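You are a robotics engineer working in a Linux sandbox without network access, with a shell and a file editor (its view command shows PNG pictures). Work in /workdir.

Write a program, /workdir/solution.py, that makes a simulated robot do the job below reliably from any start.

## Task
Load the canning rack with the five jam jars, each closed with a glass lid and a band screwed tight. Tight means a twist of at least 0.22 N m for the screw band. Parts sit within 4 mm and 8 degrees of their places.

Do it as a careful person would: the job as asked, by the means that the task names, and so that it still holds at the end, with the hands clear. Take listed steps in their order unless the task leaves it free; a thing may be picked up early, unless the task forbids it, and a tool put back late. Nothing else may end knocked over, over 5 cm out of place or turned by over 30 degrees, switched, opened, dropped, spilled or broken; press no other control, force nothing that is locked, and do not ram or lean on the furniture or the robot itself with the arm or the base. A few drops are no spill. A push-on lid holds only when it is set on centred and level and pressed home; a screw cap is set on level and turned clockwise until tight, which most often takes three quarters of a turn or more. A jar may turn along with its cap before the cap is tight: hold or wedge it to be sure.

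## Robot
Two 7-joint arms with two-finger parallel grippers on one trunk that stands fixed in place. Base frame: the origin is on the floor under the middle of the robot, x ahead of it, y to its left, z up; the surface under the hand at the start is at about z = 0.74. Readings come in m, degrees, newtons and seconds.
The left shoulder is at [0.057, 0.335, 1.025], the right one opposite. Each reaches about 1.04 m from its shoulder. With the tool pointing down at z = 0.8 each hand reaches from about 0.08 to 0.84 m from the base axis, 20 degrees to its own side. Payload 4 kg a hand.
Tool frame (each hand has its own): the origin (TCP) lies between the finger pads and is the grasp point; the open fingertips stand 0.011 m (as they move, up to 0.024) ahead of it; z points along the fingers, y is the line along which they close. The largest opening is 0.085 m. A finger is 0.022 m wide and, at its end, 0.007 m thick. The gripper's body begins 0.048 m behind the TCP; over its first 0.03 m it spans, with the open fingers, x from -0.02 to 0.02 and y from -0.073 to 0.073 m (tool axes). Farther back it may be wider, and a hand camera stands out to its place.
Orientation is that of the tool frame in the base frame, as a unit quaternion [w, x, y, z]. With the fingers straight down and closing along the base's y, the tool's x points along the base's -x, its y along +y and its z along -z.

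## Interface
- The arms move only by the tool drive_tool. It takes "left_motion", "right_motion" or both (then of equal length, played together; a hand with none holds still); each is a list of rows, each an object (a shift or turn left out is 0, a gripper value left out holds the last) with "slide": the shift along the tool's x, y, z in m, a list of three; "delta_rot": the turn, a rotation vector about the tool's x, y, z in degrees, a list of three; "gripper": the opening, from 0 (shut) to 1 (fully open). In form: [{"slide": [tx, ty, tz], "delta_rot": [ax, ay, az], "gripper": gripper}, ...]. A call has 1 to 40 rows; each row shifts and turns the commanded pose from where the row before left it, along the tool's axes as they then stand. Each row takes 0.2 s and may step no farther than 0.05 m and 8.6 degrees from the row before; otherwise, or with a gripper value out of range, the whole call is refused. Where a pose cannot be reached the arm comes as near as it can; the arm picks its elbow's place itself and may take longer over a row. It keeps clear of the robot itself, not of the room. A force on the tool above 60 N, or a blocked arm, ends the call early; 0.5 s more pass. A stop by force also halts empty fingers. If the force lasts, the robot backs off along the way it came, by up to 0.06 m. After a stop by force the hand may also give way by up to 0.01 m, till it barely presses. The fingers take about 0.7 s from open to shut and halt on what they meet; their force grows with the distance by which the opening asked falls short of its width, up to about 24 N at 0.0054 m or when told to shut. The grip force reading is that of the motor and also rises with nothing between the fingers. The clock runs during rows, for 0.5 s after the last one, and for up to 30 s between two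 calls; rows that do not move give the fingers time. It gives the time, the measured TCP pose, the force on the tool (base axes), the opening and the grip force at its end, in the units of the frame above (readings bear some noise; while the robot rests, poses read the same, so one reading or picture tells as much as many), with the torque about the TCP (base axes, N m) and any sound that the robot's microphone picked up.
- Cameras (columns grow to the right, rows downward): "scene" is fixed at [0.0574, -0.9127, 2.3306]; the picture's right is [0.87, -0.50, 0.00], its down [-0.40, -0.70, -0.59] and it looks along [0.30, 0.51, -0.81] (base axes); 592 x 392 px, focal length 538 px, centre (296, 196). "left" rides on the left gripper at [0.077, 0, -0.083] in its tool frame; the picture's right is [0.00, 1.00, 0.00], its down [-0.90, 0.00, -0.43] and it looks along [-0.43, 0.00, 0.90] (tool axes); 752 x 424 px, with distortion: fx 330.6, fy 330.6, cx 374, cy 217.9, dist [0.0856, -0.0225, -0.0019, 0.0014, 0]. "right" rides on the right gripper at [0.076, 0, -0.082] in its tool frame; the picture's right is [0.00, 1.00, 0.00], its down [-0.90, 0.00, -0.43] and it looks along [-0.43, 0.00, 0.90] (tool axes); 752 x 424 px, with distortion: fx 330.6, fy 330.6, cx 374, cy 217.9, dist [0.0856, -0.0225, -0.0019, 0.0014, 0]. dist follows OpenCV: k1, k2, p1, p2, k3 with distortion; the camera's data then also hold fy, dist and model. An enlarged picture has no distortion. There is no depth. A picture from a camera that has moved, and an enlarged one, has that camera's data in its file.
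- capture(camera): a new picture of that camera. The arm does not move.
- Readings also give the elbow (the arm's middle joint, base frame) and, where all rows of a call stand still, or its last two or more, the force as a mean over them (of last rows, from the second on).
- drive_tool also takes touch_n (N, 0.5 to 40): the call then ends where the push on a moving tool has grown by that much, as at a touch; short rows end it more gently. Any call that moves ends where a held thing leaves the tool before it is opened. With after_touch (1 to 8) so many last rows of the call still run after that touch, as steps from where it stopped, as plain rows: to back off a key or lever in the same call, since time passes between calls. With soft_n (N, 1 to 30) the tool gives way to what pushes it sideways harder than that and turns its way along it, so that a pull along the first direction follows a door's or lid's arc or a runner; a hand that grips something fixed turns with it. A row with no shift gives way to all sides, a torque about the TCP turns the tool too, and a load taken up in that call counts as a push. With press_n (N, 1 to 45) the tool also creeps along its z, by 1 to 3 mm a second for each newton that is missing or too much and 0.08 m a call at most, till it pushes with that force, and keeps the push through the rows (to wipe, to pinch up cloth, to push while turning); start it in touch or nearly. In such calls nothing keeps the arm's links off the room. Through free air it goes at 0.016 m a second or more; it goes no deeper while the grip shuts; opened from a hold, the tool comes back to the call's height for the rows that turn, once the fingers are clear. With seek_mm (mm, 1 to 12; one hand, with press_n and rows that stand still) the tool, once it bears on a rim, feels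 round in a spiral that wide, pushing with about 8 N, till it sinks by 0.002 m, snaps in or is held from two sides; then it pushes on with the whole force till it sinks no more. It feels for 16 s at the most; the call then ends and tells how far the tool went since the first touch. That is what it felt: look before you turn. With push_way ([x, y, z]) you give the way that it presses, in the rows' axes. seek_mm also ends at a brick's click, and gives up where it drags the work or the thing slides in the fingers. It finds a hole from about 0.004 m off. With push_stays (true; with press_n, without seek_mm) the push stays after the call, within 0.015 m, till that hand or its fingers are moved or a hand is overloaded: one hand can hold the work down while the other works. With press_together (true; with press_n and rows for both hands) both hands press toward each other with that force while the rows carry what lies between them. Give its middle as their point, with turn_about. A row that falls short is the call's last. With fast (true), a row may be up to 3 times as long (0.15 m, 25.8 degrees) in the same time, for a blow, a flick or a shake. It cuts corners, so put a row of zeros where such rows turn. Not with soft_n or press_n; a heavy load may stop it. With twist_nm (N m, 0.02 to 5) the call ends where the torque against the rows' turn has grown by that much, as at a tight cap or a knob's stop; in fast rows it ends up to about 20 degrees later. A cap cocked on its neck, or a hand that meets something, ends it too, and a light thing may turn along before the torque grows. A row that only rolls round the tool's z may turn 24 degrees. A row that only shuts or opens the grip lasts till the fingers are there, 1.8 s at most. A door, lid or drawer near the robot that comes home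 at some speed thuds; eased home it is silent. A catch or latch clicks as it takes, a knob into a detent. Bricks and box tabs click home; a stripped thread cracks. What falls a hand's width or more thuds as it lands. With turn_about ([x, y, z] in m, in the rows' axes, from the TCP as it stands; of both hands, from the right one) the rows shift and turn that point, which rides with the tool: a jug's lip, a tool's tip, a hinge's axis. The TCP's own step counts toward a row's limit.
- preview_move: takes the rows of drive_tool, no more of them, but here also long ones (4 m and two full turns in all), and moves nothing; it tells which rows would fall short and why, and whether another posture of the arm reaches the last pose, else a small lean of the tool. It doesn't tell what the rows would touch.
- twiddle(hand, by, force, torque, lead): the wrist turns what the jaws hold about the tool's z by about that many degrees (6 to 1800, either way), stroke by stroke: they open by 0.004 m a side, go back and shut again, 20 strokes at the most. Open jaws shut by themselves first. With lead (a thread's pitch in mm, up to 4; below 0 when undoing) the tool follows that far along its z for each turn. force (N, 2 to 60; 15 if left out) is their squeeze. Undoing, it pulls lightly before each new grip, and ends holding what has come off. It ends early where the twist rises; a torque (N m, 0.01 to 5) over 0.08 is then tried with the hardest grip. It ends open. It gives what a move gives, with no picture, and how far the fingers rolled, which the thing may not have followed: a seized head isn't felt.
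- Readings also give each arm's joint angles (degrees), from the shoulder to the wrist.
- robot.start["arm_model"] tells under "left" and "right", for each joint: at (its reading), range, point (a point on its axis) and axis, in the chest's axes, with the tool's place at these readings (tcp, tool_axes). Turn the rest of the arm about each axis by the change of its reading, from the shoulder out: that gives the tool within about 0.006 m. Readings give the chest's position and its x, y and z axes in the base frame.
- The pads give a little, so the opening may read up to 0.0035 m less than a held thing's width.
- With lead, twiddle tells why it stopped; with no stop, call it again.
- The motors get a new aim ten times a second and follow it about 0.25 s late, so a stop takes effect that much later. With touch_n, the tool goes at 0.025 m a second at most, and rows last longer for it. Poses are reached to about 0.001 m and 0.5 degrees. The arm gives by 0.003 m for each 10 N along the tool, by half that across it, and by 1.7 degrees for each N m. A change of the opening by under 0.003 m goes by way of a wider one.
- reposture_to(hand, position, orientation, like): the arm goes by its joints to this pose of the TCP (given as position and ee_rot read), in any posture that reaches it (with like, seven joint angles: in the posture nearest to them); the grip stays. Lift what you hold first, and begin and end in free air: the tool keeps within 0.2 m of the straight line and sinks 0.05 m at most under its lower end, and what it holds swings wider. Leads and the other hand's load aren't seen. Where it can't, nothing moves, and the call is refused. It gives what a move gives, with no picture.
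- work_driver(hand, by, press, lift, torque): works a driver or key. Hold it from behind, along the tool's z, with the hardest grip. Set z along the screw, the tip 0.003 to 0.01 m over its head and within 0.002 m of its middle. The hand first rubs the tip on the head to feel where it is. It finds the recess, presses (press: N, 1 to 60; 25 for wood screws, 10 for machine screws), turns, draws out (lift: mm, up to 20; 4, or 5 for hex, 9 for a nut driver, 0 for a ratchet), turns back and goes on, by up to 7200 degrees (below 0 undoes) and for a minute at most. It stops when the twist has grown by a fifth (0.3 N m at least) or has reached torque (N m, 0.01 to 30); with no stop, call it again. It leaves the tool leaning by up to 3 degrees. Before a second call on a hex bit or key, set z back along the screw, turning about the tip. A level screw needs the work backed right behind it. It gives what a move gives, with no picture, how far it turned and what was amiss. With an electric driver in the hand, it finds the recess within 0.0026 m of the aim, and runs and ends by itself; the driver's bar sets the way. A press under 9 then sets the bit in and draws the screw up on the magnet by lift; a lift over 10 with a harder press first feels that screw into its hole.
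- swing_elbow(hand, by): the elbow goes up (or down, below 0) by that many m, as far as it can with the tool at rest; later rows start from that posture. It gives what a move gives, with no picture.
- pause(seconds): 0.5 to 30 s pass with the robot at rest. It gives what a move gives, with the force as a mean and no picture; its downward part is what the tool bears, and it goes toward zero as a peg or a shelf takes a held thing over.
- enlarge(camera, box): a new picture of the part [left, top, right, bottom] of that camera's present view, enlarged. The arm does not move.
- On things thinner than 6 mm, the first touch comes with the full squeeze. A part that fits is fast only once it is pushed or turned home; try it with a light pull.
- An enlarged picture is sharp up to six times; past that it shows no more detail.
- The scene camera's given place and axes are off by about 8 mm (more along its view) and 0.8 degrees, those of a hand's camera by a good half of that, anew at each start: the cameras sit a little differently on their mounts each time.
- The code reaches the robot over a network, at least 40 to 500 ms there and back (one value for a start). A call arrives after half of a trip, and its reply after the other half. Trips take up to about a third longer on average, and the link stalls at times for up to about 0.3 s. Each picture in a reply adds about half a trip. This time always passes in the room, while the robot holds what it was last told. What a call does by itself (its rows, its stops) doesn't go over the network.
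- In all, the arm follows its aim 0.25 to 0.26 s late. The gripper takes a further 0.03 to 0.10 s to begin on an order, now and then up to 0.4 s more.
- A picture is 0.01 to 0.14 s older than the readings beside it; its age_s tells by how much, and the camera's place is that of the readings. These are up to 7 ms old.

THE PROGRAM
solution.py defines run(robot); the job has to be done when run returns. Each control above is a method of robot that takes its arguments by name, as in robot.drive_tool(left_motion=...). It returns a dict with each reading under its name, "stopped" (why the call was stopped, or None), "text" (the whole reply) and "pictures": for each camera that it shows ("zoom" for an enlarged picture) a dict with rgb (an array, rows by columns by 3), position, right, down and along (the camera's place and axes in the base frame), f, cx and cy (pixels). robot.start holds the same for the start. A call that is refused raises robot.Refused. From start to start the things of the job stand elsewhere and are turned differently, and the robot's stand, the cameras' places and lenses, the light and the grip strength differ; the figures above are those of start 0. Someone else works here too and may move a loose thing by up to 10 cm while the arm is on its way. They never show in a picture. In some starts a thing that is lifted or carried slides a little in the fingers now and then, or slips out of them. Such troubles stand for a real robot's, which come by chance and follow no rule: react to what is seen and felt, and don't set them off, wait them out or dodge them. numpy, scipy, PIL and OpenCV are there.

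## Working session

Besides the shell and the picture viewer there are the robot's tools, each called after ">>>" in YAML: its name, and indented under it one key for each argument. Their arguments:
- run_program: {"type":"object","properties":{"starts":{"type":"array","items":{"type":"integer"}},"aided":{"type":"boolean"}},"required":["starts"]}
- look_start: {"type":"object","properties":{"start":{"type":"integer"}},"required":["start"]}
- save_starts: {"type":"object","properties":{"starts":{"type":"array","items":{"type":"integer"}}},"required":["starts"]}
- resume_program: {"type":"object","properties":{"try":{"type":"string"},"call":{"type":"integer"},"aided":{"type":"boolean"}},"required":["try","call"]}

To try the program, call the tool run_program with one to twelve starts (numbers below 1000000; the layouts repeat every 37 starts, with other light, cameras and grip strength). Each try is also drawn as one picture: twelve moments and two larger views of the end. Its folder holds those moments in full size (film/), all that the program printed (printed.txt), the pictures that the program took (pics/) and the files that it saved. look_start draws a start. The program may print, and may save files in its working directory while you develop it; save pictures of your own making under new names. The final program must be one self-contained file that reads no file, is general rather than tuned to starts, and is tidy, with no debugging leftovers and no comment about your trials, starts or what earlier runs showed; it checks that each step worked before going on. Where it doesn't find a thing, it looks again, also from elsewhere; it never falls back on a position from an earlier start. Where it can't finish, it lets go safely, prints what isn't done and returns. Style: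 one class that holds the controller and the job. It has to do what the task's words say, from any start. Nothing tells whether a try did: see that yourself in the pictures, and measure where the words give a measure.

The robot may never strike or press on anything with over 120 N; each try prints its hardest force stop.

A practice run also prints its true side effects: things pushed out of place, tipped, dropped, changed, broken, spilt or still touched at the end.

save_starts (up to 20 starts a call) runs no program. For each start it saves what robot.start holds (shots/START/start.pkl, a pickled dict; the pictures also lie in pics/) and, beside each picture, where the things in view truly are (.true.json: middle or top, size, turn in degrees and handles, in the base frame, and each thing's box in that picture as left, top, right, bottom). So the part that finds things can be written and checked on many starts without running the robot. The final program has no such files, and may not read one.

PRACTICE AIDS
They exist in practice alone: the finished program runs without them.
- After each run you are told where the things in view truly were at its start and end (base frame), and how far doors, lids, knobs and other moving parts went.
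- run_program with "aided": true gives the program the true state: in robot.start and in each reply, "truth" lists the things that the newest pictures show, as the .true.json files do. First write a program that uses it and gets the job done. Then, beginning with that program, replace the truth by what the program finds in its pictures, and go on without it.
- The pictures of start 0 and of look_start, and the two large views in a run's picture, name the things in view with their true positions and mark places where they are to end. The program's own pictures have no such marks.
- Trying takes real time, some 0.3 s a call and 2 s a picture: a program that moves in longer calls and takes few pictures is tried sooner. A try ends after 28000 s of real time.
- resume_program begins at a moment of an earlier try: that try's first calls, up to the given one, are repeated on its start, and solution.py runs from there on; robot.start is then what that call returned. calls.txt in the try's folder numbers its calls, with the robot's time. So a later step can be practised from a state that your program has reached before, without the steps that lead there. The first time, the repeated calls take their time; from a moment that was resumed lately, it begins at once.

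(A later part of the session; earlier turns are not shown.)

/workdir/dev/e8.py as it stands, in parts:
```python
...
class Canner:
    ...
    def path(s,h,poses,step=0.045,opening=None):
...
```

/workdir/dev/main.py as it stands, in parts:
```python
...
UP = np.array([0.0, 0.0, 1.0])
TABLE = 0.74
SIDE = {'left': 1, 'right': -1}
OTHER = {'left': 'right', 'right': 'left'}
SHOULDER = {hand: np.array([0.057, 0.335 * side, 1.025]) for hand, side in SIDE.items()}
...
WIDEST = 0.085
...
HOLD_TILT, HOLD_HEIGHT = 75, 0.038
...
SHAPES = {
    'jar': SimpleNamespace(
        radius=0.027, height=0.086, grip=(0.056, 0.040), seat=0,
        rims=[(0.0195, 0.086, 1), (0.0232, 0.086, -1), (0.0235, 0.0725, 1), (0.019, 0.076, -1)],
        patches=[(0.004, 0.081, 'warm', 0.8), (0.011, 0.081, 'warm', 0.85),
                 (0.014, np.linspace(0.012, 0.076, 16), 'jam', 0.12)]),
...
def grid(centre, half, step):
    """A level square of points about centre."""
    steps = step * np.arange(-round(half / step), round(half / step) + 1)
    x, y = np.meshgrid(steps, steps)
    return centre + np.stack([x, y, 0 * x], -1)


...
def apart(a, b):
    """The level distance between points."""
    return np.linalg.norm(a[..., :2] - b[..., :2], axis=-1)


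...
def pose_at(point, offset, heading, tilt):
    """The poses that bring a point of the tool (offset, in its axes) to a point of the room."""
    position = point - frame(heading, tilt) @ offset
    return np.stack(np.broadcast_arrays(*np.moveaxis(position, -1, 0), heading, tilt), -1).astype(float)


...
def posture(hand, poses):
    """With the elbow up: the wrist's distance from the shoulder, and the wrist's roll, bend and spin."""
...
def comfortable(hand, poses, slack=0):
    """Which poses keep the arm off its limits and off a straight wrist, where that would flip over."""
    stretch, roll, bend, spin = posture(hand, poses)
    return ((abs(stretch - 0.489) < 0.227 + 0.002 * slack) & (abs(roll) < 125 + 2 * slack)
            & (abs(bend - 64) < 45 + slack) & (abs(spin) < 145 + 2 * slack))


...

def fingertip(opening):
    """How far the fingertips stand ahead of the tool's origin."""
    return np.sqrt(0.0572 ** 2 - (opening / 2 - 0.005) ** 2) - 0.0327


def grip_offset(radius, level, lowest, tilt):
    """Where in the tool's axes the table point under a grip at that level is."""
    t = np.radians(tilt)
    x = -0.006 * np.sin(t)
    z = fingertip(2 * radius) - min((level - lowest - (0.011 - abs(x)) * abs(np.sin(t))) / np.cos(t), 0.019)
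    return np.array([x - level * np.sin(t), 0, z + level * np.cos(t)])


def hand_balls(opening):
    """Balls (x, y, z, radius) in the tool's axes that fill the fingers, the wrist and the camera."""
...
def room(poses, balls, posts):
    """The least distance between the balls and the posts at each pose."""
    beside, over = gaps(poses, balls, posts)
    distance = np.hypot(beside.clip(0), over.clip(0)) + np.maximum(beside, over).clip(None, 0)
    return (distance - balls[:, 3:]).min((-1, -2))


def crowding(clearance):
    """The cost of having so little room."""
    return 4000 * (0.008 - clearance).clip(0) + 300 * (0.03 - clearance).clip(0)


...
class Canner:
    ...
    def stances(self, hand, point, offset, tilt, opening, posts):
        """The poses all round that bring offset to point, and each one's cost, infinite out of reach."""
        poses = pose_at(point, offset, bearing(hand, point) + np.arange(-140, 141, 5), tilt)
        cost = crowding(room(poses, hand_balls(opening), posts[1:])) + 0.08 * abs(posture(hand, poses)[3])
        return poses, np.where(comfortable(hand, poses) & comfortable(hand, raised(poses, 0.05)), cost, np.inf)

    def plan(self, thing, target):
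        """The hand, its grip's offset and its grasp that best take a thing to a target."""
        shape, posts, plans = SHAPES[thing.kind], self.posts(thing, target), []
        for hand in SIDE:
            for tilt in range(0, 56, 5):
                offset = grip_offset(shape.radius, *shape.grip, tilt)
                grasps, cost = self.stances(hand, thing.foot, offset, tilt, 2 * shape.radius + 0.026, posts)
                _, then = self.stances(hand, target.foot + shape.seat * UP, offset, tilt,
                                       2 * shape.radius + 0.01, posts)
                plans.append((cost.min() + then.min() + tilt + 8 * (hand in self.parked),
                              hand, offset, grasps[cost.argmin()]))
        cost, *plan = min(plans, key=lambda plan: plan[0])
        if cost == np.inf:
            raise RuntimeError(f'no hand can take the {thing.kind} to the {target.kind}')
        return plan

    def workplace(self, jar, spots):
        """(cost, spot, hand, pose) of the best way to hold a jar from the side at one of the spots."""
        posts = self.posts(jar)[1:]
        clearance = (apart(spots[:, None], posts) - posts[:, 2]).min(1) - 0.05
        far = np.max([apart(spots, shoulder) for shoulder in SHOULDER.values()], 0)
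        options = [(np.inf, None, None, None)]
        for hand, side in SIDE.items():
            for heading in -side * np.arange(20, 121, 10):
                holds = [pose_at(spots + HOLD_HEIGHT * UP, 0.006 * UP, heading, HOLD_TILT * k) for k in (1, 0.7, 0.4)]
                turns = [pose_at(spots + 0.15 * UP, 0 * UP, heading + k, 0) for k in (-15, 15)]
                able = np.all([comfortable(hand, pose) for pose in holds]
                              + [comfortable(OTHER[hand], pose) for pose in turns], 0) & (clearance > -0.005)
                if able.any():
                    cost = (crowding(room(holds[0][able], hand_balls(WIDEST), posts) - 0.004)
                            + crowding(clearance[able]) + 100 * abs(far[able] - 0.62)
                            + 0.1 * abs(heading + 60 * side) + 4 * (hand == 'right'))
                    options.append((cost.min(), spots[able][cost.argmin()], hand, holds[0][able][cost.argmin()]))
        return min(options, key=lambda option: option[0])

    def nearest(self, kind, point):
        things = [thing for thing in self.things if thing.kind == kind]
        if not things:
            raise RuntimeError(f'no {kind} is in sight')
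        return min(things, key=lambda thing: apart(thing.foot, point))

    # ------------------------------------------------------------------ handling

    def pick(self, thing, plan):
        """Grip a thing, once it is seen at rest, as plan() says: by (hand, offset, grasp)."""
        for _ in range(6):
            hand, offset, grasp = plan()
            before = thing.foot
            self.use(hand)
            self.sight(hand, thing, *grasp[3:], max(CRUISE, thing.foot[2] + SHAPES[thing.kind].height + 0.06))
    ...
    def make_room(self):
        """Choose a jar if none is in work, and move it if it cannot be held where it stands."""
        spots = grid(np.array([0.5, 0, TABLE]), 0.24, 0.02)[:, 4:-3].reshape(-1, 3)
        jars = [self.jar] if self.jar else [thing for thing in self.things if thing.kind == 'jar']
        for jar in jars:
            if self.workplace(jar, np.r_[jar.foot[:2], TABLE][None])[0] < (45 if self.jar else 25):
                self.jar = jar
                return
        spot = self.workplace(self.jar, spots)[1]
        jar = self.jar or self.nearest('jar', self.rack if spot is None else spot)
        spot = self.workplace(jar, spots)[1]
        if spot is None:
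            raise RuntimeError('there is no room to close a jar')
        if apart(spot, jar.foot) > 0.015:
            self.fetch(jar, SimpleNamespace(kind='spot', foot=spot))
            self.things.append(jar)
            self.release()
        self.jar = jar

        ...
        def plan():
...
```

```bash
cd /workdir && cat dev/tail.py && cat tmp/w1.py && ls runs | tail -40
```

```text
# ---- development hooks
import pickle, traceback, sys
np.set_printoptions(precision=4, suppress=True, linewidth=220)
_H={'jar':0.086,'lid':0.016,'band':0.024,'rack':0.034}
class Spy:
    def __init__(s,robot):
        s.r=robot; s.start=robot.start; s.Refused=robot.Refused; s.n=0; s.log=[]; s.truth=robot.start.get('truth',[]); s.c=None
    def __getattr__(s,name):
        def call(**kw):
            r=getattr(s.r,name)(**kw); s.n+=1; s.truth=r.get('truth',[])
            who='/'.join(f.name for f in traceback.extract_stack()[:-1] if f.name not in('run','work','next_step','drive','move','<module>','wrapped','capture','look','main'))[-60:]
            ex=[l[:150] for l in r['text'].split('\n') if not l.startswith(('t:','left_','right_','chest','left joints','right joints','stops so')) and 'asked' not in l]
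            if ex and name!='capture': print('   !',s.n,who,name,ex,r.get('left_joint angles'),r.get('right_joint angles'))
            if name=='capture':
                h=kw['camera']; pic=dict(r['pictures'][h]); pic['rgb']=cv2.imencode('.png',pic['rgb'])[1]; c=s.c
                s.log.append(dict(tag=who,cam=h,pic=pic,truth=s.truth,call=s.n,mount=c.mount.get(h),state={k:v for k,v in c.now.items() if k not in('pictures','truth')},
                    world=pickle.loads(pickle.dumps({k:v for k,v in c.__dict__.items() if k not in('robot','now')}))))
            return r
        return call
    def err(s,kind,foot):
        k,dz={'lidded jar':('jar',0),'closed jar':('band',0.074)}.get(kind,(kind,0))
        T=[(np.array(t['centre'])-UP*(_H[k]/2+dz),t) for t in s.truth if t['name'].endswith(k)] if k in _H else []
        if not T: return ''
        f,t=min(T,key=lambda ft:np.linalg.norm(ft[0]-foot)); return 'err %s tilt %s yaw %s'%(((foot-f)*1000).round(1),t['tilt'],t['yaw'])
def hook(name,after):
    f=getattr(Canner,name)
    def wrapped(c,*a,**k):
        r=f(c,*a,**k); t=after(c,r,*a,**k)
        if t is not None: print(c.robot.n,c.now['t'],name,*t)
        return r
    setattr(Canner,name,wrapped)
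def heldfoot(c):
    p,R=c.measured(c.held.hand); return p+R@c.held.offset
hook('take_stock',lambda c,r,v:[len(c.things),[(t.kind,float(round(t.score,2))) for t in c.things]])
hook('calibrate',lambda c,r,h,n:[h,c.mount[h],c.rack,c.robot.err('rack',np.r_[c.rack[:2],TABLE])])
hook('locate',lambda c,r,v,t:None if t.kind=='spot' else [t.kind,r,t.foot,c.robot.err('rack',np.r_[c.rack[:2],TABLE]) if t.kind=='ring' else c.robot.err(t.kind,t.foot)])
hook('check_grip',lambda c,r,v:[round(r*1000,1),c.held.offset,round(c.held.tilt,1),c.robot.err(c.held.kind,heldfoot(c))])
hook('take_hold',lambda c,r,h,k:[h,k,c.pose(h),c.now[h+'_opening'],c.now[h+'_contact_force'],c.now[h+'_joint angles'],np.round(posture(h,c.pose(h)),2)])
hook('put',lambda c,r,t:[c.held.kind,c.pose(c.held.hand),'dz',round((heldfoot(c)[2]-t.foot[2]-SHAPES[c.held.kind].seat)*1000,1),c.robot.err(c.held.kind,heldfoot(c)),c.now[c.held.hand+'_contact_force']])
hook('stroke',lambda c,r,h,o,by:[round(by),c.measured(h)[0],c.now[h+'_contact_force'],'band',c.robot.err('closed jar',np.r_[c.jar.foot[:2],TABLE]),'jar',c.robot.err('jar',np.r_[c.jar.foot[:2],TABLE])])
hook('twist_home',lambda c,r,h,l:[r,round(c.pose(h)[3]),round(l),c.now[h+'_wrist_torque'],c.now[h+'_contact_force'],'band',c.robot.err('closed jar',np.r_[c.jar.foot[:2],TABLE]),'jar',c.robot.err('jar',np.r_[c.jar.foot[:2],TABLE])])
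hook('move',lambda c,r,h,*g,**k:['touch',r,c.now[h+'_contact_force'],'short',round((c.measured(h)[0][2]-g[-1][2])*1000,1)] if 'touch_n' in k and (r or c.held) else None)
JARS=5
def run(robot):
    spy=Spy(robot); c=spy.c=Canner(spy); step=c.next_step
    def limited():
        if sum(r.filled for r in c.rings)>=JARS: raise KeyboardInterrupt
        step()
    Canner.next_step=lambda c:limited()
    try: c.work()
    except KeyboardInterrupt: pass
    except Exception: print(traceback.format_exc())
    pickle.dump(spy.log,open('log.pkl','wb')); print('='*2500)
import sys; sys.path.insert(0,'dev')
from main import *
from logs import *
import time
class R: pass
for l in shots(range(37)):
    if l['cam']!='left': continue
    r=R(); r.start=l['state']; c=Canner(r)
    import json
    T=json.load(open(f"shots/{l['name'][:-4]}/pics/000_scene.true.json")); T=T if isinstance(T,list) else T['things']
    rk=[t for t in T if 'rack' in t['name']]; f=[f for k,f,t in l['feet'] if k=='rack'][0]
    c.set_rack(np.r_[f[:2],np.radians(rk[0]['yaw']) if rk else 0])
    c.things=[SimpleNamespace(kind=k,foot=f,axis=UP) for k,f,t in l['feet'] if k!='rack']; out=[]
    def fetch(thing,target):
        h,off,g=c.plan(thing,target); cl=room(g,hand_balls(2*SHAPES[thing.kind].radius+0.026),c.posts(thing)[1:]); c.parked={OTHER[h]}
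        c.things=[o for o in c.things if o is not thing]; thing.hand,thing.offset,thing.tilt=h,off,g[4]; c.held=thing; c.aim[h]=(g[:3],frame(*g[3:])); c.heading[h]=g[3]
        hd,arc=c.stance_for(target); put=pose_at(target.foot+SHAPES[thing.kind].seat*UP,off,hd,g[4]); c2=room(put,hand_balls(2*SHAPES[thing.kind].radius+0.01),c.posts(target)[1:])
        ok=comfortable(h,within_reach(h,raised(np.linspace(g,put,20),0.04)),6).all()
        out.append(f"{thing.kind[0]}{h[0].upper()}{g[4]:.0f}"+(f"({arc:.0f})" if thing.kind=='band' and arc<100 else '')+(f"!{cl*1000:.0f}/{c2*1000:.0f}" if min(cl,c2)<0.006 else '')+('' if ok else '!PATH')); thing.foot=target.foot; c.held=None
    c.fetch=fetch; c.release=lambda:None; t0=time.time()
    try:
        for i in range(5):
            c.make_room(); w=c.workplace(c.jar,c.jar.foot[None]); out.append(f"[{w[0]:.0f} {w[2][0]}{w[3][3]:.0f}]")
            fetch(c.nearest('lid',c.jar.foot),c.jar); fetch(c.nearest('band',c.jar.foot),c.jar); c.jar.kind='closed jar'; c.load(); out.append('|')
    except RuntimeError as e: out.append(str(e))
    print(l['name'][:-4],' '.join(out),round(time.time()-t0,1))
003_start2
004_start2
005_start0
006_start0
007_start0
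008_start0
009_start0
010_start1
010_start12
010_start6
011_start1
011_start12
011_start23
011_start6
012_start12
012_start2
012_start6
012_start7
013_start7
```

View /workdir/start0/pics/000_scene.png

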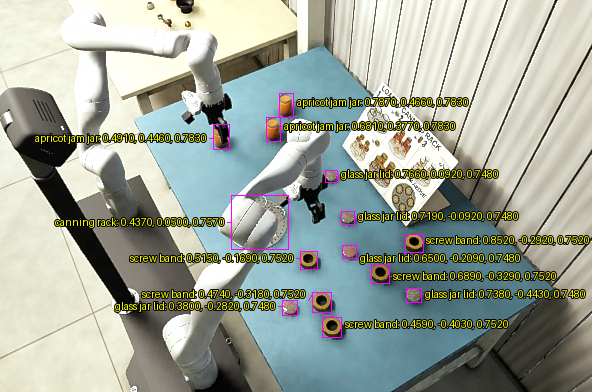

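```bash
cd /workdir && ls dev tmp && cat runs/009_start0/printed.txt | cut -c1-260 | head -60
```

```text
dev:
a1.py
dump.py
e1.py
e2.py
e3.py
e4.py
e5.py
e6.py
e7.py
e8.py
eye.py
lib.py
logs.py
main.py
mont.py
tail.py
vis.py

tmp:
a.png
c1.py
c2.py
c3.py
c4.py
c5.py
c6.py
c7.py
c8.py
c9.py
corr2.npy
mounts.pkl
sc0.png
sc1.png
sc2.png
sc3.png
sum.py
t1.py
t2.py
t3.py
t4.py
w1.py
 t 116.7 r [0.4731 0.1074 0.8392] err [-1.9 -1.6 -5.8] [0.1 0.4 0. ] F [0.2, -0.2, -0.5] T [0.0, 0.01, 0.0] o 0.0659 0.1 
 t 119.8 r [0.4749 0.1083 0.949 ] err [-0.1 -0.7 -1. ] [0. 0. 0.] F [0.3, -0.2, -3.5] T [-0.02, 0.02, -0.01] o 0.0557 23.8 
 t 121.8 r [ 0.5488 -0.1002  0.9991] err [-1.2 -0.2 -0.9] [0. 0. 0.] F [0.0, -0.7, -3.5] T [0.01, 0.02, 0.02] o 0.0557 23.7 
[ 0.55  -0.1    0.947]
 t 137.2 l [ 0.4797 -0.03    0.9546] err [0. 0. 0.] [0. 0. 0.] F [-1.6, 0.4, -0.1] T [0.0, -0.01, -0.04] o 0.0851 0.1 
[-8.6, 84.2, -65.8, 142.1, 12.3, -88.6, -109.1]
 t 141.1 l [ 0.5497 -0.0996  0.9416] err [-0.3  0.4 -0.4] [-0.1  0.2  0. ] F [-0.27, -0.18, 0.05] T [0.02, 0.18, 0.05] o 0.0538 24.0 
turn0 t 142.8 r [ 0.5497 -0.0998  0.9993] err [0.5 0.1 0.1] [ 0.   0.1 -0.1] F [0.9, 0.3, -4.5] T [0.05, 0.24, 0.04] o 0.0557 23.3 
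[(-10.0, 0.02, -0.05), (-17.0, 0.04, -0.07)] -4.15
turn0 t 166.4 r [ 0.5496 -0.0998  0.9995] err [0.4 0.1 0.3] [ 0.3  0.  -1. ] F [0.0, -0.5, -4.9] T [-0.02, -0.01, 0.7] o 0.0557 23.8 
[(-18.0, -0.07, 0.05), (-19.0, 0.06, -0.06), (-20.0, -0.04, 0.07), (-20.0, -0.02, 0.03), (-21.0, -0.03, -0.01), (-21.0, 0.04, -0.03), (-22.0, 0.05, -0.09), (-23.0, 0.09, -0.06), (-23.0, 0.0, 0.01), (-24.0, 0.14, -0.18), (-24.0, 0.13, -0.15), (-25.0, 0.21, -0.2
turn0 t 173.6 r [ 0.5501 -0.1005  1.0007] err [ 0.9 -0.6  1.5] [ 0.3 -0.1 -0. ] F [0.0, -0.3, -2.3] T [0.03, 0.05, 0.26] o 0.0555 22.9 
[(-30.0, 0.61, -0.6), (-30.0, 0.57, -0.58), (-30.0, 0.49, -0.46), (-30.0, 0.36, -0.34), (-30.0, 0.38, -0.34), (-30.0, 0.27, -0.29), (-30.0, 0.22, -0.26), (-30.0, 0.26, -0.2)] -3.65
====================================================================================================================================================================================================================================================================
```

```bash
cd /workdir && cat > tmp/w2.py <<'E'
import sys; sys.path.insert(0,'dev')
from main import *
np.set_printoptions(precision=2,suppress=True,linewidth=200)
for x in (0.3,0.34,0.38,0.42,0.5,0.58):
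  for y in (-0.2,0,0.2):
    s=np.array([x,y,TABLE]); out=[]
    for hd in (-40,-60,-80,-100,-120):
        holds=[pose_at(s+HOLD_HEIGHT*UP,0.006*UP,hd,HOLD_TILT*k) for k in (1,.7,.4)]
        turns=[pose_at(s+0.15*UP,0*UP,hd+k,0) for k in (-15,15)]
        p=posture('left',holds[0]); q=posture('right',turns[0])
        out.append(f"{hd}:"+''.join('+' if comfortable('left',h) else '-' for h in holds)+'/'+''.join('+' if comfortable('right',h) else '-' for h in turns)+f"({p[0]:.2f},{p[1]:.0f},{p[2]:.0f},{p[3]:.0f};{q[3]:.0f})")
    print(x,y,*out)
E
python3 tmp/w2.py
```

```text
0.3 -0.2 -40:---/++(0.38,133,82,172;84) -60:---/++(0.33,169,96,176;104) -80:---/++(0.34,-152,91,-171;124) -100:--+/++(0.41,-119,76,-177;144) -120:--+/-+(0.51,-90,74,164;164)
0.3 0 -40:---/++(0.22,127,119,133;109) -60:---/++(0.20,-145,141,-146;129) -80:---/-+(0.25,-115,93,-138;149) -100:---/-+(0.34,-92,75,-160;169) -120:--+/--(0.43,-70,76,179;-171)
0.3 0.2 -40:---/++(0.18,-110,62,-76;121) -60:---/++(0.23,-90,61,-120;141) -80:---/-+(0.30,-70,62,-151;161) -100:---/--(0.38,-54,69,-171;-179) -120:---/--(0.45,-41,78,177;-159)
0.34 -0.2 -40:---/++(0.38,140,82,174;81) -60:---/++(0.34,176,93,179;101) -80:---/++(0.37,-147,85,-173;121) -100:--+/++(0.44,-114,74,177;141) -120:-++/-+(0.54,-86,75,158;161)
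0.34 0 -40:---/++(0.22,143,127,147;105) -60:---/++(0.22,-142,126,-146;125) -80:---/++(0.29,-114,88,-148;145) -100:--+/-+(0.38,-89,75,-169;165) -120:--+/--(0.47,-67,78,172;-175)
0.34 0.2 -40:---/++(0.18,-105,89,-92;117) -60:---/++(0.25,-92,69,-129;137) -80:---/-+(0.33,-72,67,-158;157) -100:---/--(0.41,-55,73,-177;177) -120:---/--(0.48,-42,83,173;-163)
0.38 -0.2 -40:---/++(0.39,146,82,175;78) -60:---/++(0.36,-178,89,-179;98) -80:---/++(0.39,-142,80,-176;118) -100:--+/++(0.47,-110,72,171;138) -120:-++/-+(0.57,-83,77,152;158)
0.38 0 -40:---/++(0.23,159,127,163;101) -60:---/++(0.25,-140,113,-151;121) -80:---/++(0.32,-112,83,-156;141) -100:--+/-+(0.41,-86,75,-177;161) -120:--+/--(0.51,-65,81,166;-179)
0.38 0.2 -40:---/++(0.20,-109,101,-109;114) -60:+--/++(0.27,-94,74,-139;134) -80:---/-+(0.36,-73,70,-165;154) -100:---/-+(0.44,-56,77,177;174) -120:---/--(0.52,-43,88,168;-166)
0.42 -0.2 -40:---/++(0.40,152,80,177;75) -60:---/++(0.38,-172,84,-179;95) -80:---/++(0.42,-137,76,-179;115) -100:--+/++(0.51,-105,71,165;135) -120:-++/-+(0.61,-80,79,146;155)
0.42 0 -40:---/++(0.25,172,121,174;98) -60:---/++(0.28,-139,103,-156;118) -80:--+/++(0.35,-110,80,-165;138) -100:--+/-+(0.45,-84,75,176;158) -120:--+/--(0.55,-64,84,159;178)
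0.42 0.2 -40:---/++(0.22,-116,104,-125;111) -60:---/++(0.30,-97,76,-148;131) -80:---/-+(0.39,-74,73,-172;151) -100:---/-+(0.48,-57,80,172;171) -120:---/--(0.56,-44,92,163;-169)
0.5 -0.2 -40:---/++(0.43,162,74,-180;72) -60:---/++(0.43,-163,74,180;92) -80:--+/++(0.48,-128,68,171;112) -100:-++/++(0.57,-97,70,152;132) -120:+++/-+(0.67,-75,84,131;152)
0.5 0 -40:---/++(0.30,-174,104,-177;92) -60:---/++(0.34,-136,88,-167;112) -80:--+/++(0.43,-105,75,-180;132) -100:--+/-+(0.52,-80,78,161;152) -120:-++/-+(0.62,-63,91,147;172)
0.5 0.2 -40:---/--(0.27,-126,97,-149;105) -60:--+/--(0.36,-100,77,-165;125) -80:--+/--(0.45,-76,76,175;145) -100:--+/--(0.55,-58,86,160;165) -120:--+/--(0.63,-47,102,152;-175)
0.58 -0.2 -40:--+/++(0.48,170,66,-178;69) -60:--+/++(0.49,-154,64,175;89) -80:-++/++(0.55,-119,62,159;109) -100:+++/++(0.64,-89,71,137;129) -120:---/-+(0.75,-74,94,105;149)
0.58 0 -40:---/++(0.36,-166,89,-177;88) -60:--+/++(0.41,-131,77,-178;108) -80:--+/++(0.50,-100,72,166;128) -100:-++/-+(0.60,-76,81,147;148) -120:+++/-+(0.70,-64,100,130;168)
0.58 0.2 -40:---/--(0.34,-130,87,-165;101) -60:--+/--(0.43,-101,75,-180;121) -80:--+/--(0.52,-76,79,162;141) -100:-++/--(0.62,-60,93,148;161) -120:-++/--(0.71,-53,114,136;-179)
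```

```bash
cd /workdir && python3 - <<'E'
import re
s=open('dev/main.py').read()
old=s[s.index("    def plan(self, thing, target):"):s.index("    # ------------------------------------------------------------------ handling")]
new='''    def plan(self, thing, target):
        """(cost, hand, its grip's offset, its grasp) of the best way to take a thing to a target."""
        shape, posts, plans = SHAPES[thing.kind], self.posts(thing, target), []
        for hand in SIDE:
            for tilt in range(0, 56, 5):
                offset = grip_offset(shape.radius, *shape.grip, tilt)
                grasps, cost = self.stances(hand, thing.foot, offset, tilt, 2 * shape.radius + 0.026, self.posts(thing))
                _, then = self.stances(hand, target.foot + shape.seat * UP, offset, tilt,
                                       2 * shape.radius + 0.01, posts)
                plans.append((cost.min() + then.min() + tilt + 8 * (hand in self.parked),
                              hand, offset, grasps[cost.argmin()]))
        return min(plans, key=lambda plan: plan[0])

    def easiest(self, kind, target):
        things = [thing for thing in self.things if thing.kind == kind]
        if not things:
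            raise RuntimeError(f'no {kind} is in sight')
        return min(things, key=lambda thing: self.plan(thing, target)[0] + 20 * apart(thing.foot, target.foot))

    def workplace(self, jar, spots):
        """(cost, spot, hand, heading) of the best way to hold a jar from the side at one of the spots."""
        posts = self.posts(jar)[1:]
        clearance = (apart(spots[:, None], posts) - posts[:, 2]).min(1) - 0.05
        far = np.max([apart(spots, shoulder) for shoulder in SHOULDER.values()], 0)
        options = [(np.inf, None, None, None)]
        for hand, side in SIDE.items():
            for heading in -side * np.arange(20, 111, 10):
                way = side_way(spots, heading)
                stretch, _, bend, _ = posture(hand, way)
                turns = np.array([pose_at(spots + 0.15 * UP, 0 * UP, heading + side * k, 0) for k in (0, 35)])
                able = (((abs(stretch - 0.49) < 0.21) & (abs(bend - 64) < 42)).all(0)
                        & comfortable(OTHER[hand], turns).all(0) & (clearance > -0.005))
                if able.any():
                    cost = (crowding(room(way[1:, able], hand_balls(WIDEST), posts).min(0) - 0.004)
                            + crowding(clearance[able]) + 100 * abs(far[able] - 0.6)
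                            + 0.1 * abs(heading + 70 * side) + 4 * (hand == 'right'))
                    options.append((cost.min(), spots[able][cost.argmin()], hand, heading))
        return min(options, key=lambda option: option[0])

'''
s=s.replace(old,new)
s=s.replace('''def fingertip(opening):''','''def side_way(feet, heading):
    """The poses by which a hand comes down beside a jar at each of the feet, and in to hold it."""
    return np.array([pose_at(feet + height * UP, back * UP, heading, HOLD_TILT) for back, height in
                     ((0.12, 0.18), (0.08, HOLD_HEIGHT), (0.043, HOLD_HEIGHT), (0.006, HOLD_HEIGHT))])


def fingertip(opening):''')
s=s.replace("grid(np.array([0.5, 0, TABLE]), 0.24, 0.02)[:, 4:-3]","grid(np.array([0.5, 0, TABLE]), 0.24, 0.02)[:, 3:-3]")
old=s[s.index("        spot = self.workplace(self.jar, spots)[1]"):s.index("        if apart(spot, jar.foot) > 0.015:")]
s=s.replace(old,'''        jar = self.jar or self.easiest('jar', SimpleNamespace(kind='spot', foot=np.r_[self.rack[:2], TABLE + 0.1]))
        spot = self.workplace(jar, spots)[1]
        if spot is None:
            raise RuntimeError('there is no room to close a jar')
''')
open('dev/main.py','w').write(s)
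t=open('tmp/w1.py').read()
t=t.replace("h,off,g=c.plan(thing,target)","co,h,off,g=c.plan(thing,target); assert co<1e9")
t=t.replace("{w[2][0]}{w[3][3]:.0f}]","{w[2][0]}{w[3]:.0f} {w[1][0]:.2f},{w[1][1]:.2f}]").replace("c.nearest('lid',c.jar.foot)","c.easiest('lid',c.jar)").replace("c.nearest('band',c.jar.foot)","c.easiest('band',c.jar)")
open('tmp/w1.py','w').write(t)
E
python3 tmp/w1.py
```

```text
0 [23 r70 0.67,0.14] lL0 bL0 cL0 | jL0 [1 l-80 0.32,0.20] lR0 bR0 cR0 | jL0 [1 l-80 0.32,0.20] lR0 bR0 cR0 | jL0 [1 l-80 0.32,0.20] lR0 bR0 cR0 | jL10 [1 l-80 0.32,0.20] lL10 bR20 cR0 | 4.7
1 [20 r100 0.53,0.22] lL0 bL10 cL0 | [4 l-80 0.32,0.17] lL0 bR0 cR0 | jL0 [0 l-70 0.42,0.14] lR0 bR0 cR0 | jR15 [0 l-70 0.42,0.14] lR0 bR0 cR0 | jL5 [0 l-70 0.42,0.14] lR0 bR10 cR0 | 3.8
2 [3 l-70 0.41,0.15] lL0 bL0 cR10 | [8 r70 0.50,0.12] lR0 bR0 cL10 | [19 r70 0.57,0.21] lL10 bR15(90) cR10 | jL0 [0 l-70 0.42,0.14] lR0 bR0 cR0 | jL0 [0 l-70 0.42,0.14] lR0 bR30 cR0 | 3.2
3 [21 r30 0.41,0.17] lR0 bR0 cL0 | [17 r70 0.41,0.31] lL0 bL0 cL0 | jL0 [0 l-70 0.42,0.14] lR0 bR0 cL0 | jL0 [0 l-70 0.42,0.14] lR0 bR0 cR0 | jL0 [0 l-70 0.42,0.14] lL20 bR5 cR5 | 3.5
4 [5 l-70 0.41,0.19] lL0 bR0 cL0 | jL0 [0 l-70 0.42,0.14] lL0 bR0 cL0 | jL0 [0 l-70 0.42,0.14] lL0 bR0 cR0 | jL0 [0 l-70 0.42,0.14] lL0 bR0 cR0 | jL0 [0 l-70 0.42,0.14] lR0 bR5 cR0 | 3.8
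5 jL0 [1 l-70 0.34,0.20] lL0 bL0 cL0 | jL0 [1 l-70 0.34,0.20] lL5 bL0 cL0 | jL0 [1 l-70 0.34,0.20] lR0 bR0 cL0 | jL0 [1 l-70 0.34,0.20] lR0 bR10 cR0 | jL0 [1 l-70 0.34,0.20] lR15 bR30(95) cR0 | 4.5
6 [0 l-70 0.43,0.14] lL0 bL0 cL15 | [22 r30 0.58,0.19] lL10 bL0 cL0 | [24 r70 0.54,0.30] lR20 bR20(30) cR20 | jL0 [0 l-70 0.42,0.14] lR0 bR0 cR0 | jL0 [0 l-70 0.42,0.14] lR20 bR5 cR0 | 3.2
7 [12 r90 0.46,0.07] lL0 bR0 cR20 | [11 r70 0.50,0.17] lR0 bR0 cR10 | [20 r70 0.48,0.29] lL0 bR15(70) cL5 | jL0 [0 l-70 0.42,0.14] lR0 bR0 cR0 | jL0 [0 l-70 0.42,0.14] lR10 bR25 cR5 | 3.1
8 [9 r30 0.38,0.19] lL0 bL0 cL5 | [17 r70 0.40,0.31] lL5 bL0 cL0 | jL0 [0 l-70 0.42,0.14] lR0 bR0 cL0 | jL0 [0 l-70 0.42,0.14] lR5 bL0 cL0 | jL0 [0 l-70 0.42,0.14] lR10 bR20 cR0 | 3.5
9 [15 r70 0.41,0.27] lL0 bL0 cL15 | [7 l-70 0.51,0.08] lL10 bR0 cR10 | [23 r50 0.58,0.22] lR15 bR15(50) cL0 | jL0 [0 l-70 0.42,0.14] lR0 bR0 cR0 | jL0 [0 l-70 0.42,0.14] lR0 bR15 cR0 | 3.2
10 jL0 [4 l-70 0.32,0.24] lL0 bL0 cL0 | [24 r60 0.46,0.34] lL0 bL5 cL0 | jL0 [0 l-70 0.40,0.16] lL5 bR0 cL0 | jL0 [0 l-70 0.40,0.16] lL10 bL10 cL0 | jL0 [0 l-70 0.40,0.16] lR0 bR20 cR10 | 4.1
11 [16 r50 0.45,0.24] lL0 bL0 cL5 | jL0 [0 l-70 0.42,0.14] lL0 bL5 cL0 | jL0 [0 l-70 0.42,0.14] lL5 bR0 cR0 | jL0 [0 l-70 0.42,0.14] lR0 bR0 cR5 | jL0 [0 l-70 0.42,0.14] lR0 bR20 cR0 | 3.8
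12 [22 r40 0.49,0.27] lL0 bL15 cL20 | [6 l-70 0.53,0.12] lL0 bR0 cL10 | jL0 [0 l-70 0.54,-0.02] lR0 bR0 cR20 | jL0 [0 l-70 0.54,-0.02] lR0 bR5 cL0 | jL0 [0 l-70 0.54,-0.02] lR0 bR25 cL0 | 3.5
13 [16 l-80 0.43,0.00] lL0 bR0 cR5 | [23 r40 0.55,0.24] lL0 bR15(70) cL0 | jL0 [0 l-70 0.42,0.14] lR0 bR0 cR0 | jL10 [0 l-70 0.42,0.14] lR0 bR0 cR0 | jL15 [0 l-70 0.42,0.14] lL10 bR5 cR0 | 3.4
14 [20 r80 0.43,0.17] lL0 bL5 cL5 | [19 r70 0.46,0.29] lL0 bR10(20) cL0 | jL0 [0 l-70 0.42,0.14] lL0 bR0 cR5 | jL0 [0 l-70 0.42,0.14] lR0 bR0 cR5 | jL15 [0 l-70 0.42,0.14] lL30 bR20 cR0 | 3.5
15 [5 l-70 0.39,0.22] lR0 bR0 cL0 | jL0 [0 l-70 0.42,0.14] lL0 bR0 cL0 | jL0 [0 l-70 0.42,0.14] lR0 bR0 cR0 | jL0 [0 l-70 0.42,0.14] lL10 bR0 cL0 | jL10 [0 l-70 0.42,0.14] lL20 bR15 cR0 | 3.9
16 jL0 [1 l-70 0.32,0.22] lL0 bL0 cL0 | [13 r30 0.43,0.19] lR0 bR0 cL0 | [21 r60 0.48,0.30] lL10 bL0 cL0 | jL0 [0 l-70 0.42,0.14] lR0 bR0 cR0 | jL0 [0 l-70 0.42,0.14] lR0 bR10 cR0 | 3.7
17 [6 l-80 0.41,0.09] lL0 bL0 cL15 | jL0 [0 l-70 0.42,0.14] lL0 bR0 cR0 | jL10 [0 l-70 0.42,0.14] lR0 bR0 cL5 | jL0 [0 l-70 0.42,0.14] lR0 bR0 cR0 | jL0 [0 l-70 0.42,0.14] lR10 bR15 cR0 | 4.0
18 [12 r80 0.41,0.21] lR0 bR0 cL0 | [22 r70 0.44,0.34] lL0 bL5 cL0 | jL0 [0 l-70 0.42,0.14] lL0 bL5 cL0 | jL0 [0 l-70 0.42,0.14] lR0 bR0 cL0 | jL15 [0 l-70 0.42,0.14] lR15 bR0 cR0 | 3.4
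19 [8 r80 0.43,0.10] lL0 bR0 cR15 | [22 r70 0.57,0.26] lL0 bL20 cL0 | [23 r70 0.48,0.33] lL20 bR20(60) cR20 | jL5 [0 l-70 0.42,0.14] lR0 bR0 cR0 | jL0 [0 l-70 0.42,0.14] lR20 bR5 cR0 | 3.1
20 [15 r20 0.39,0.09] lR0 bR0 cL0 | [6 l-70 0.34,0.26] lR0 bR0 cR0 | [6 l-70 0.44,0.21] lR0 bR0 cL0 | jL0 [0 l-70 0.42,0.14] lR10 bR0 cR0 | jL0 [0 l-70 0.42,0.14] lR15 bL10 cL0 | 3.1
21 [19 r30 0.51,0.21] lL0 bL0 cL10 | [23 r70 0.43,0.36] lL0 bL0 cL5 | jL0 [0 l-70 0.54,-0.02] lR0 bR5 cL0 | jL0 [0 l-70 0.54,-0.02] lR5 bR5 cL0 | jL15 [0 l-70 0.54,-0.02] lR20 bR25 cL0 | 3.4
22 [16 r50 0.40,0.28] lL0 bL0 cL0 | jL0 [1 l-70 0.34,0.20] lL5 bR0 cR0 | jL0 [1 l-70 0.34,0.20] lR0 bR0 cR0 | jL0 [1 l-70 0.34,0.20] lR0 bR0 cR0 | jL10 [1 l-70 0.34,0.20] lR15 bR5 cR0 | 3.7
23 [8 l-70 0.52,0.16] lL0 bR0 cR0 | [17 l-90 0.32,0.03] lR0 bR0 cR0 | jL0 [0 l-70 0.42,0.14] lL0 bR0 cR0 | jL0 [0 l-70 0.42,0.14] lR0 bR0 cR0 | jL0 [0 l-70 0.42,0.14] lR15 bR20 cR0 | 3.4
24 jL0 [1 l-70 0.34,0.20] lL0 bL0 cL0 | [23 r50 0.47,0.32] lL0 bL0 cL0 | jL0 [0 l-70 0.42,0.14] lL0 bR0 cR5 | jL0 [0 l-70 0.42,0.14] lR0 bR5 cL0 | jL10 [0 l-70 0.42,0.14] lR0 bL10 cL0 | 3.8
25 jL0 [0 l-70 0.36,0.18] lL0 bL0 cL15 | jL5 [0 l-70 0.42,0.14] lL0 bR0 cL0 | jL0 [0 l-70 0.42,0.14] lR0 bR0 cR0 | jL5 [0 l-70 0.42,0.14] lR20 bR0 cR0 | jL0 [0 l-70 0.42,0.14] lR25 bR10 cR0 | 4.4
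26 [20 r30 0.42,0.28] lL0 bL5 cL5 | jL0 [0 l-70 0.42,0.14] lL0 bR0 cR10 | jL0 [0 l-70 0.42,0.14] lR0 bR0 cL0 | jL0 [0 l-70 0.42,0.14] lR0 bR5 cR0 | jL5 [0 l-70 0.42,0.14] lR25 bR15 cR10 | 4.0
27 [7 r80 0.45,0.09] lR0 bR0 cL10 | jL0 [1 l-70 0.34,0.20] lL0 bL0 cL0 | [18 r70 0.45,0.29] lR10 bR10(60) cL0 | jL0 [0 l-70 0.42,0.14] lR0 bR5 cL0 | jL0 [0 l-70 0.42,0.14] lL15 bR25 cR5 | 3.6
28 [3 l-70 0.37,0.21] lR0 bR0 cR0 | [11 l-60 0.51,0.13] lR0 bR5 cR0 | jR5 [0 l-70 0.42,0.14] lR0 bR0 cR0 | jL0 [0 l-70 0.42,0.14] lR0 bR10 cR0 | jL5 [0 l-70 0.42,0.14] lR10 bR20 cR0 | 3.5
29 [2 l-70 0.43,0.11] lL0 bL0 cL0 | jL0 [0 l-70 0.42,0.14] lL0 bR0 cL0 | jL0 [0 l-70 0.42,0.14] lR0 bR0 cR0 | jL0 [0 l-70 0.42,0.14] lR0 bR0 cR0 | jL5 [0 l-70 0.42,0.14] lR10 bR5 cR0 | 3.9
30 [23 r20 0.50,0.11] lL0 bL0 cL5 | [16 r70 0.48,0.21] lL0 bL10 cL0 | [18 r70 0.43,0.30] lL0 bL10 cL0 | jL0 [0 l-70 0.42,0.14] lL5 bR0 cL0 | jL5 [0 l-70 0.42,0.14] lR0 bR0 cL0 | 3.0
31 [5 r80 0.41,0.15] lR0 bR0 cR5 | [14 r70 0.43,0.26] lR5 bR5 cL0 | jL0 [0 l-70 0.42,0.14] lL5 bR0 cR0 | jL0 [0 l-70 0.42,0.14] lR0 bR0 cR0 | jL15 [0 l-70 0.42,0.14] lR25 bR20 cR0 | 3.3
32 jL0 [0 l-70 0.42,0.14] lL0 bR0 cL5 | jL0 [0 l-70 0.42,0.14] lL0 bR0 cL0 | jL0 [0 l-70 0.42,0.14] lL0 bR0 cR10 | jL15 [0 l-70 0.42,0.14] lR0 bR5 cL0 | jL20 [0 l-70 0.42,0.14] lR0 bR15 cR0 | 4.4
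33 [10 l-80 0.42,0.08] lR0 bR0 cL10 | [24 r70 0.47,0.36] lL0 bL10 cL0 | [3 l-70 0.52,0.01] lL0 bR0 cR15 | jL0 [0 l-70 0.42,0.14] lL0 bR0 cL0 | jL0 [0 l-70 0.42,0.14] lR0 bR5 cL0 | 3.0
34 [12 l-80 0.41,-0.04] lL0 bL5 cR0 | [15 r20 0.52,0.11] lR0 bR0 cR0 | [16 r70 0.53,0.21] lR10 bR10 cR10 | jL0 [0 l-70 0.42,0.14] lR0 bR0 cR0 | jL0 [0 l-70 0.42,0.14] lR25 bR0 cR0 | 3.0
35 jL0 [0 l-70 0.36,0.18] lL0 bL0 cL0 | jL0 [0 l-70 0.36,0.18] lL0 bL0 cL0 | jL0 [0 l-70 0.42,0.14] lL10 bR0 cR0 | jL0 [0 l-70 0.42,0.14] lR10 bR0 cR5 | jL5 [0 l-70 0.42,0.14] lR15 bR0 cR0 | 4.4
36 [13 r70 0.36,0.29] lL0 bL0 cL5 | jL0 [0 l-70 0.42,0.14] lL0 bR0 cR5 | jL0 [0 l-70 0.42,0.14] lL10 bR0 cL0 | jL0 [0 l-70 0.42,0.14] lR0 bR0 cR0 | jL0 [0 l-70 0.42,0.14] lR5 bR15 cR0 | 4.2
```

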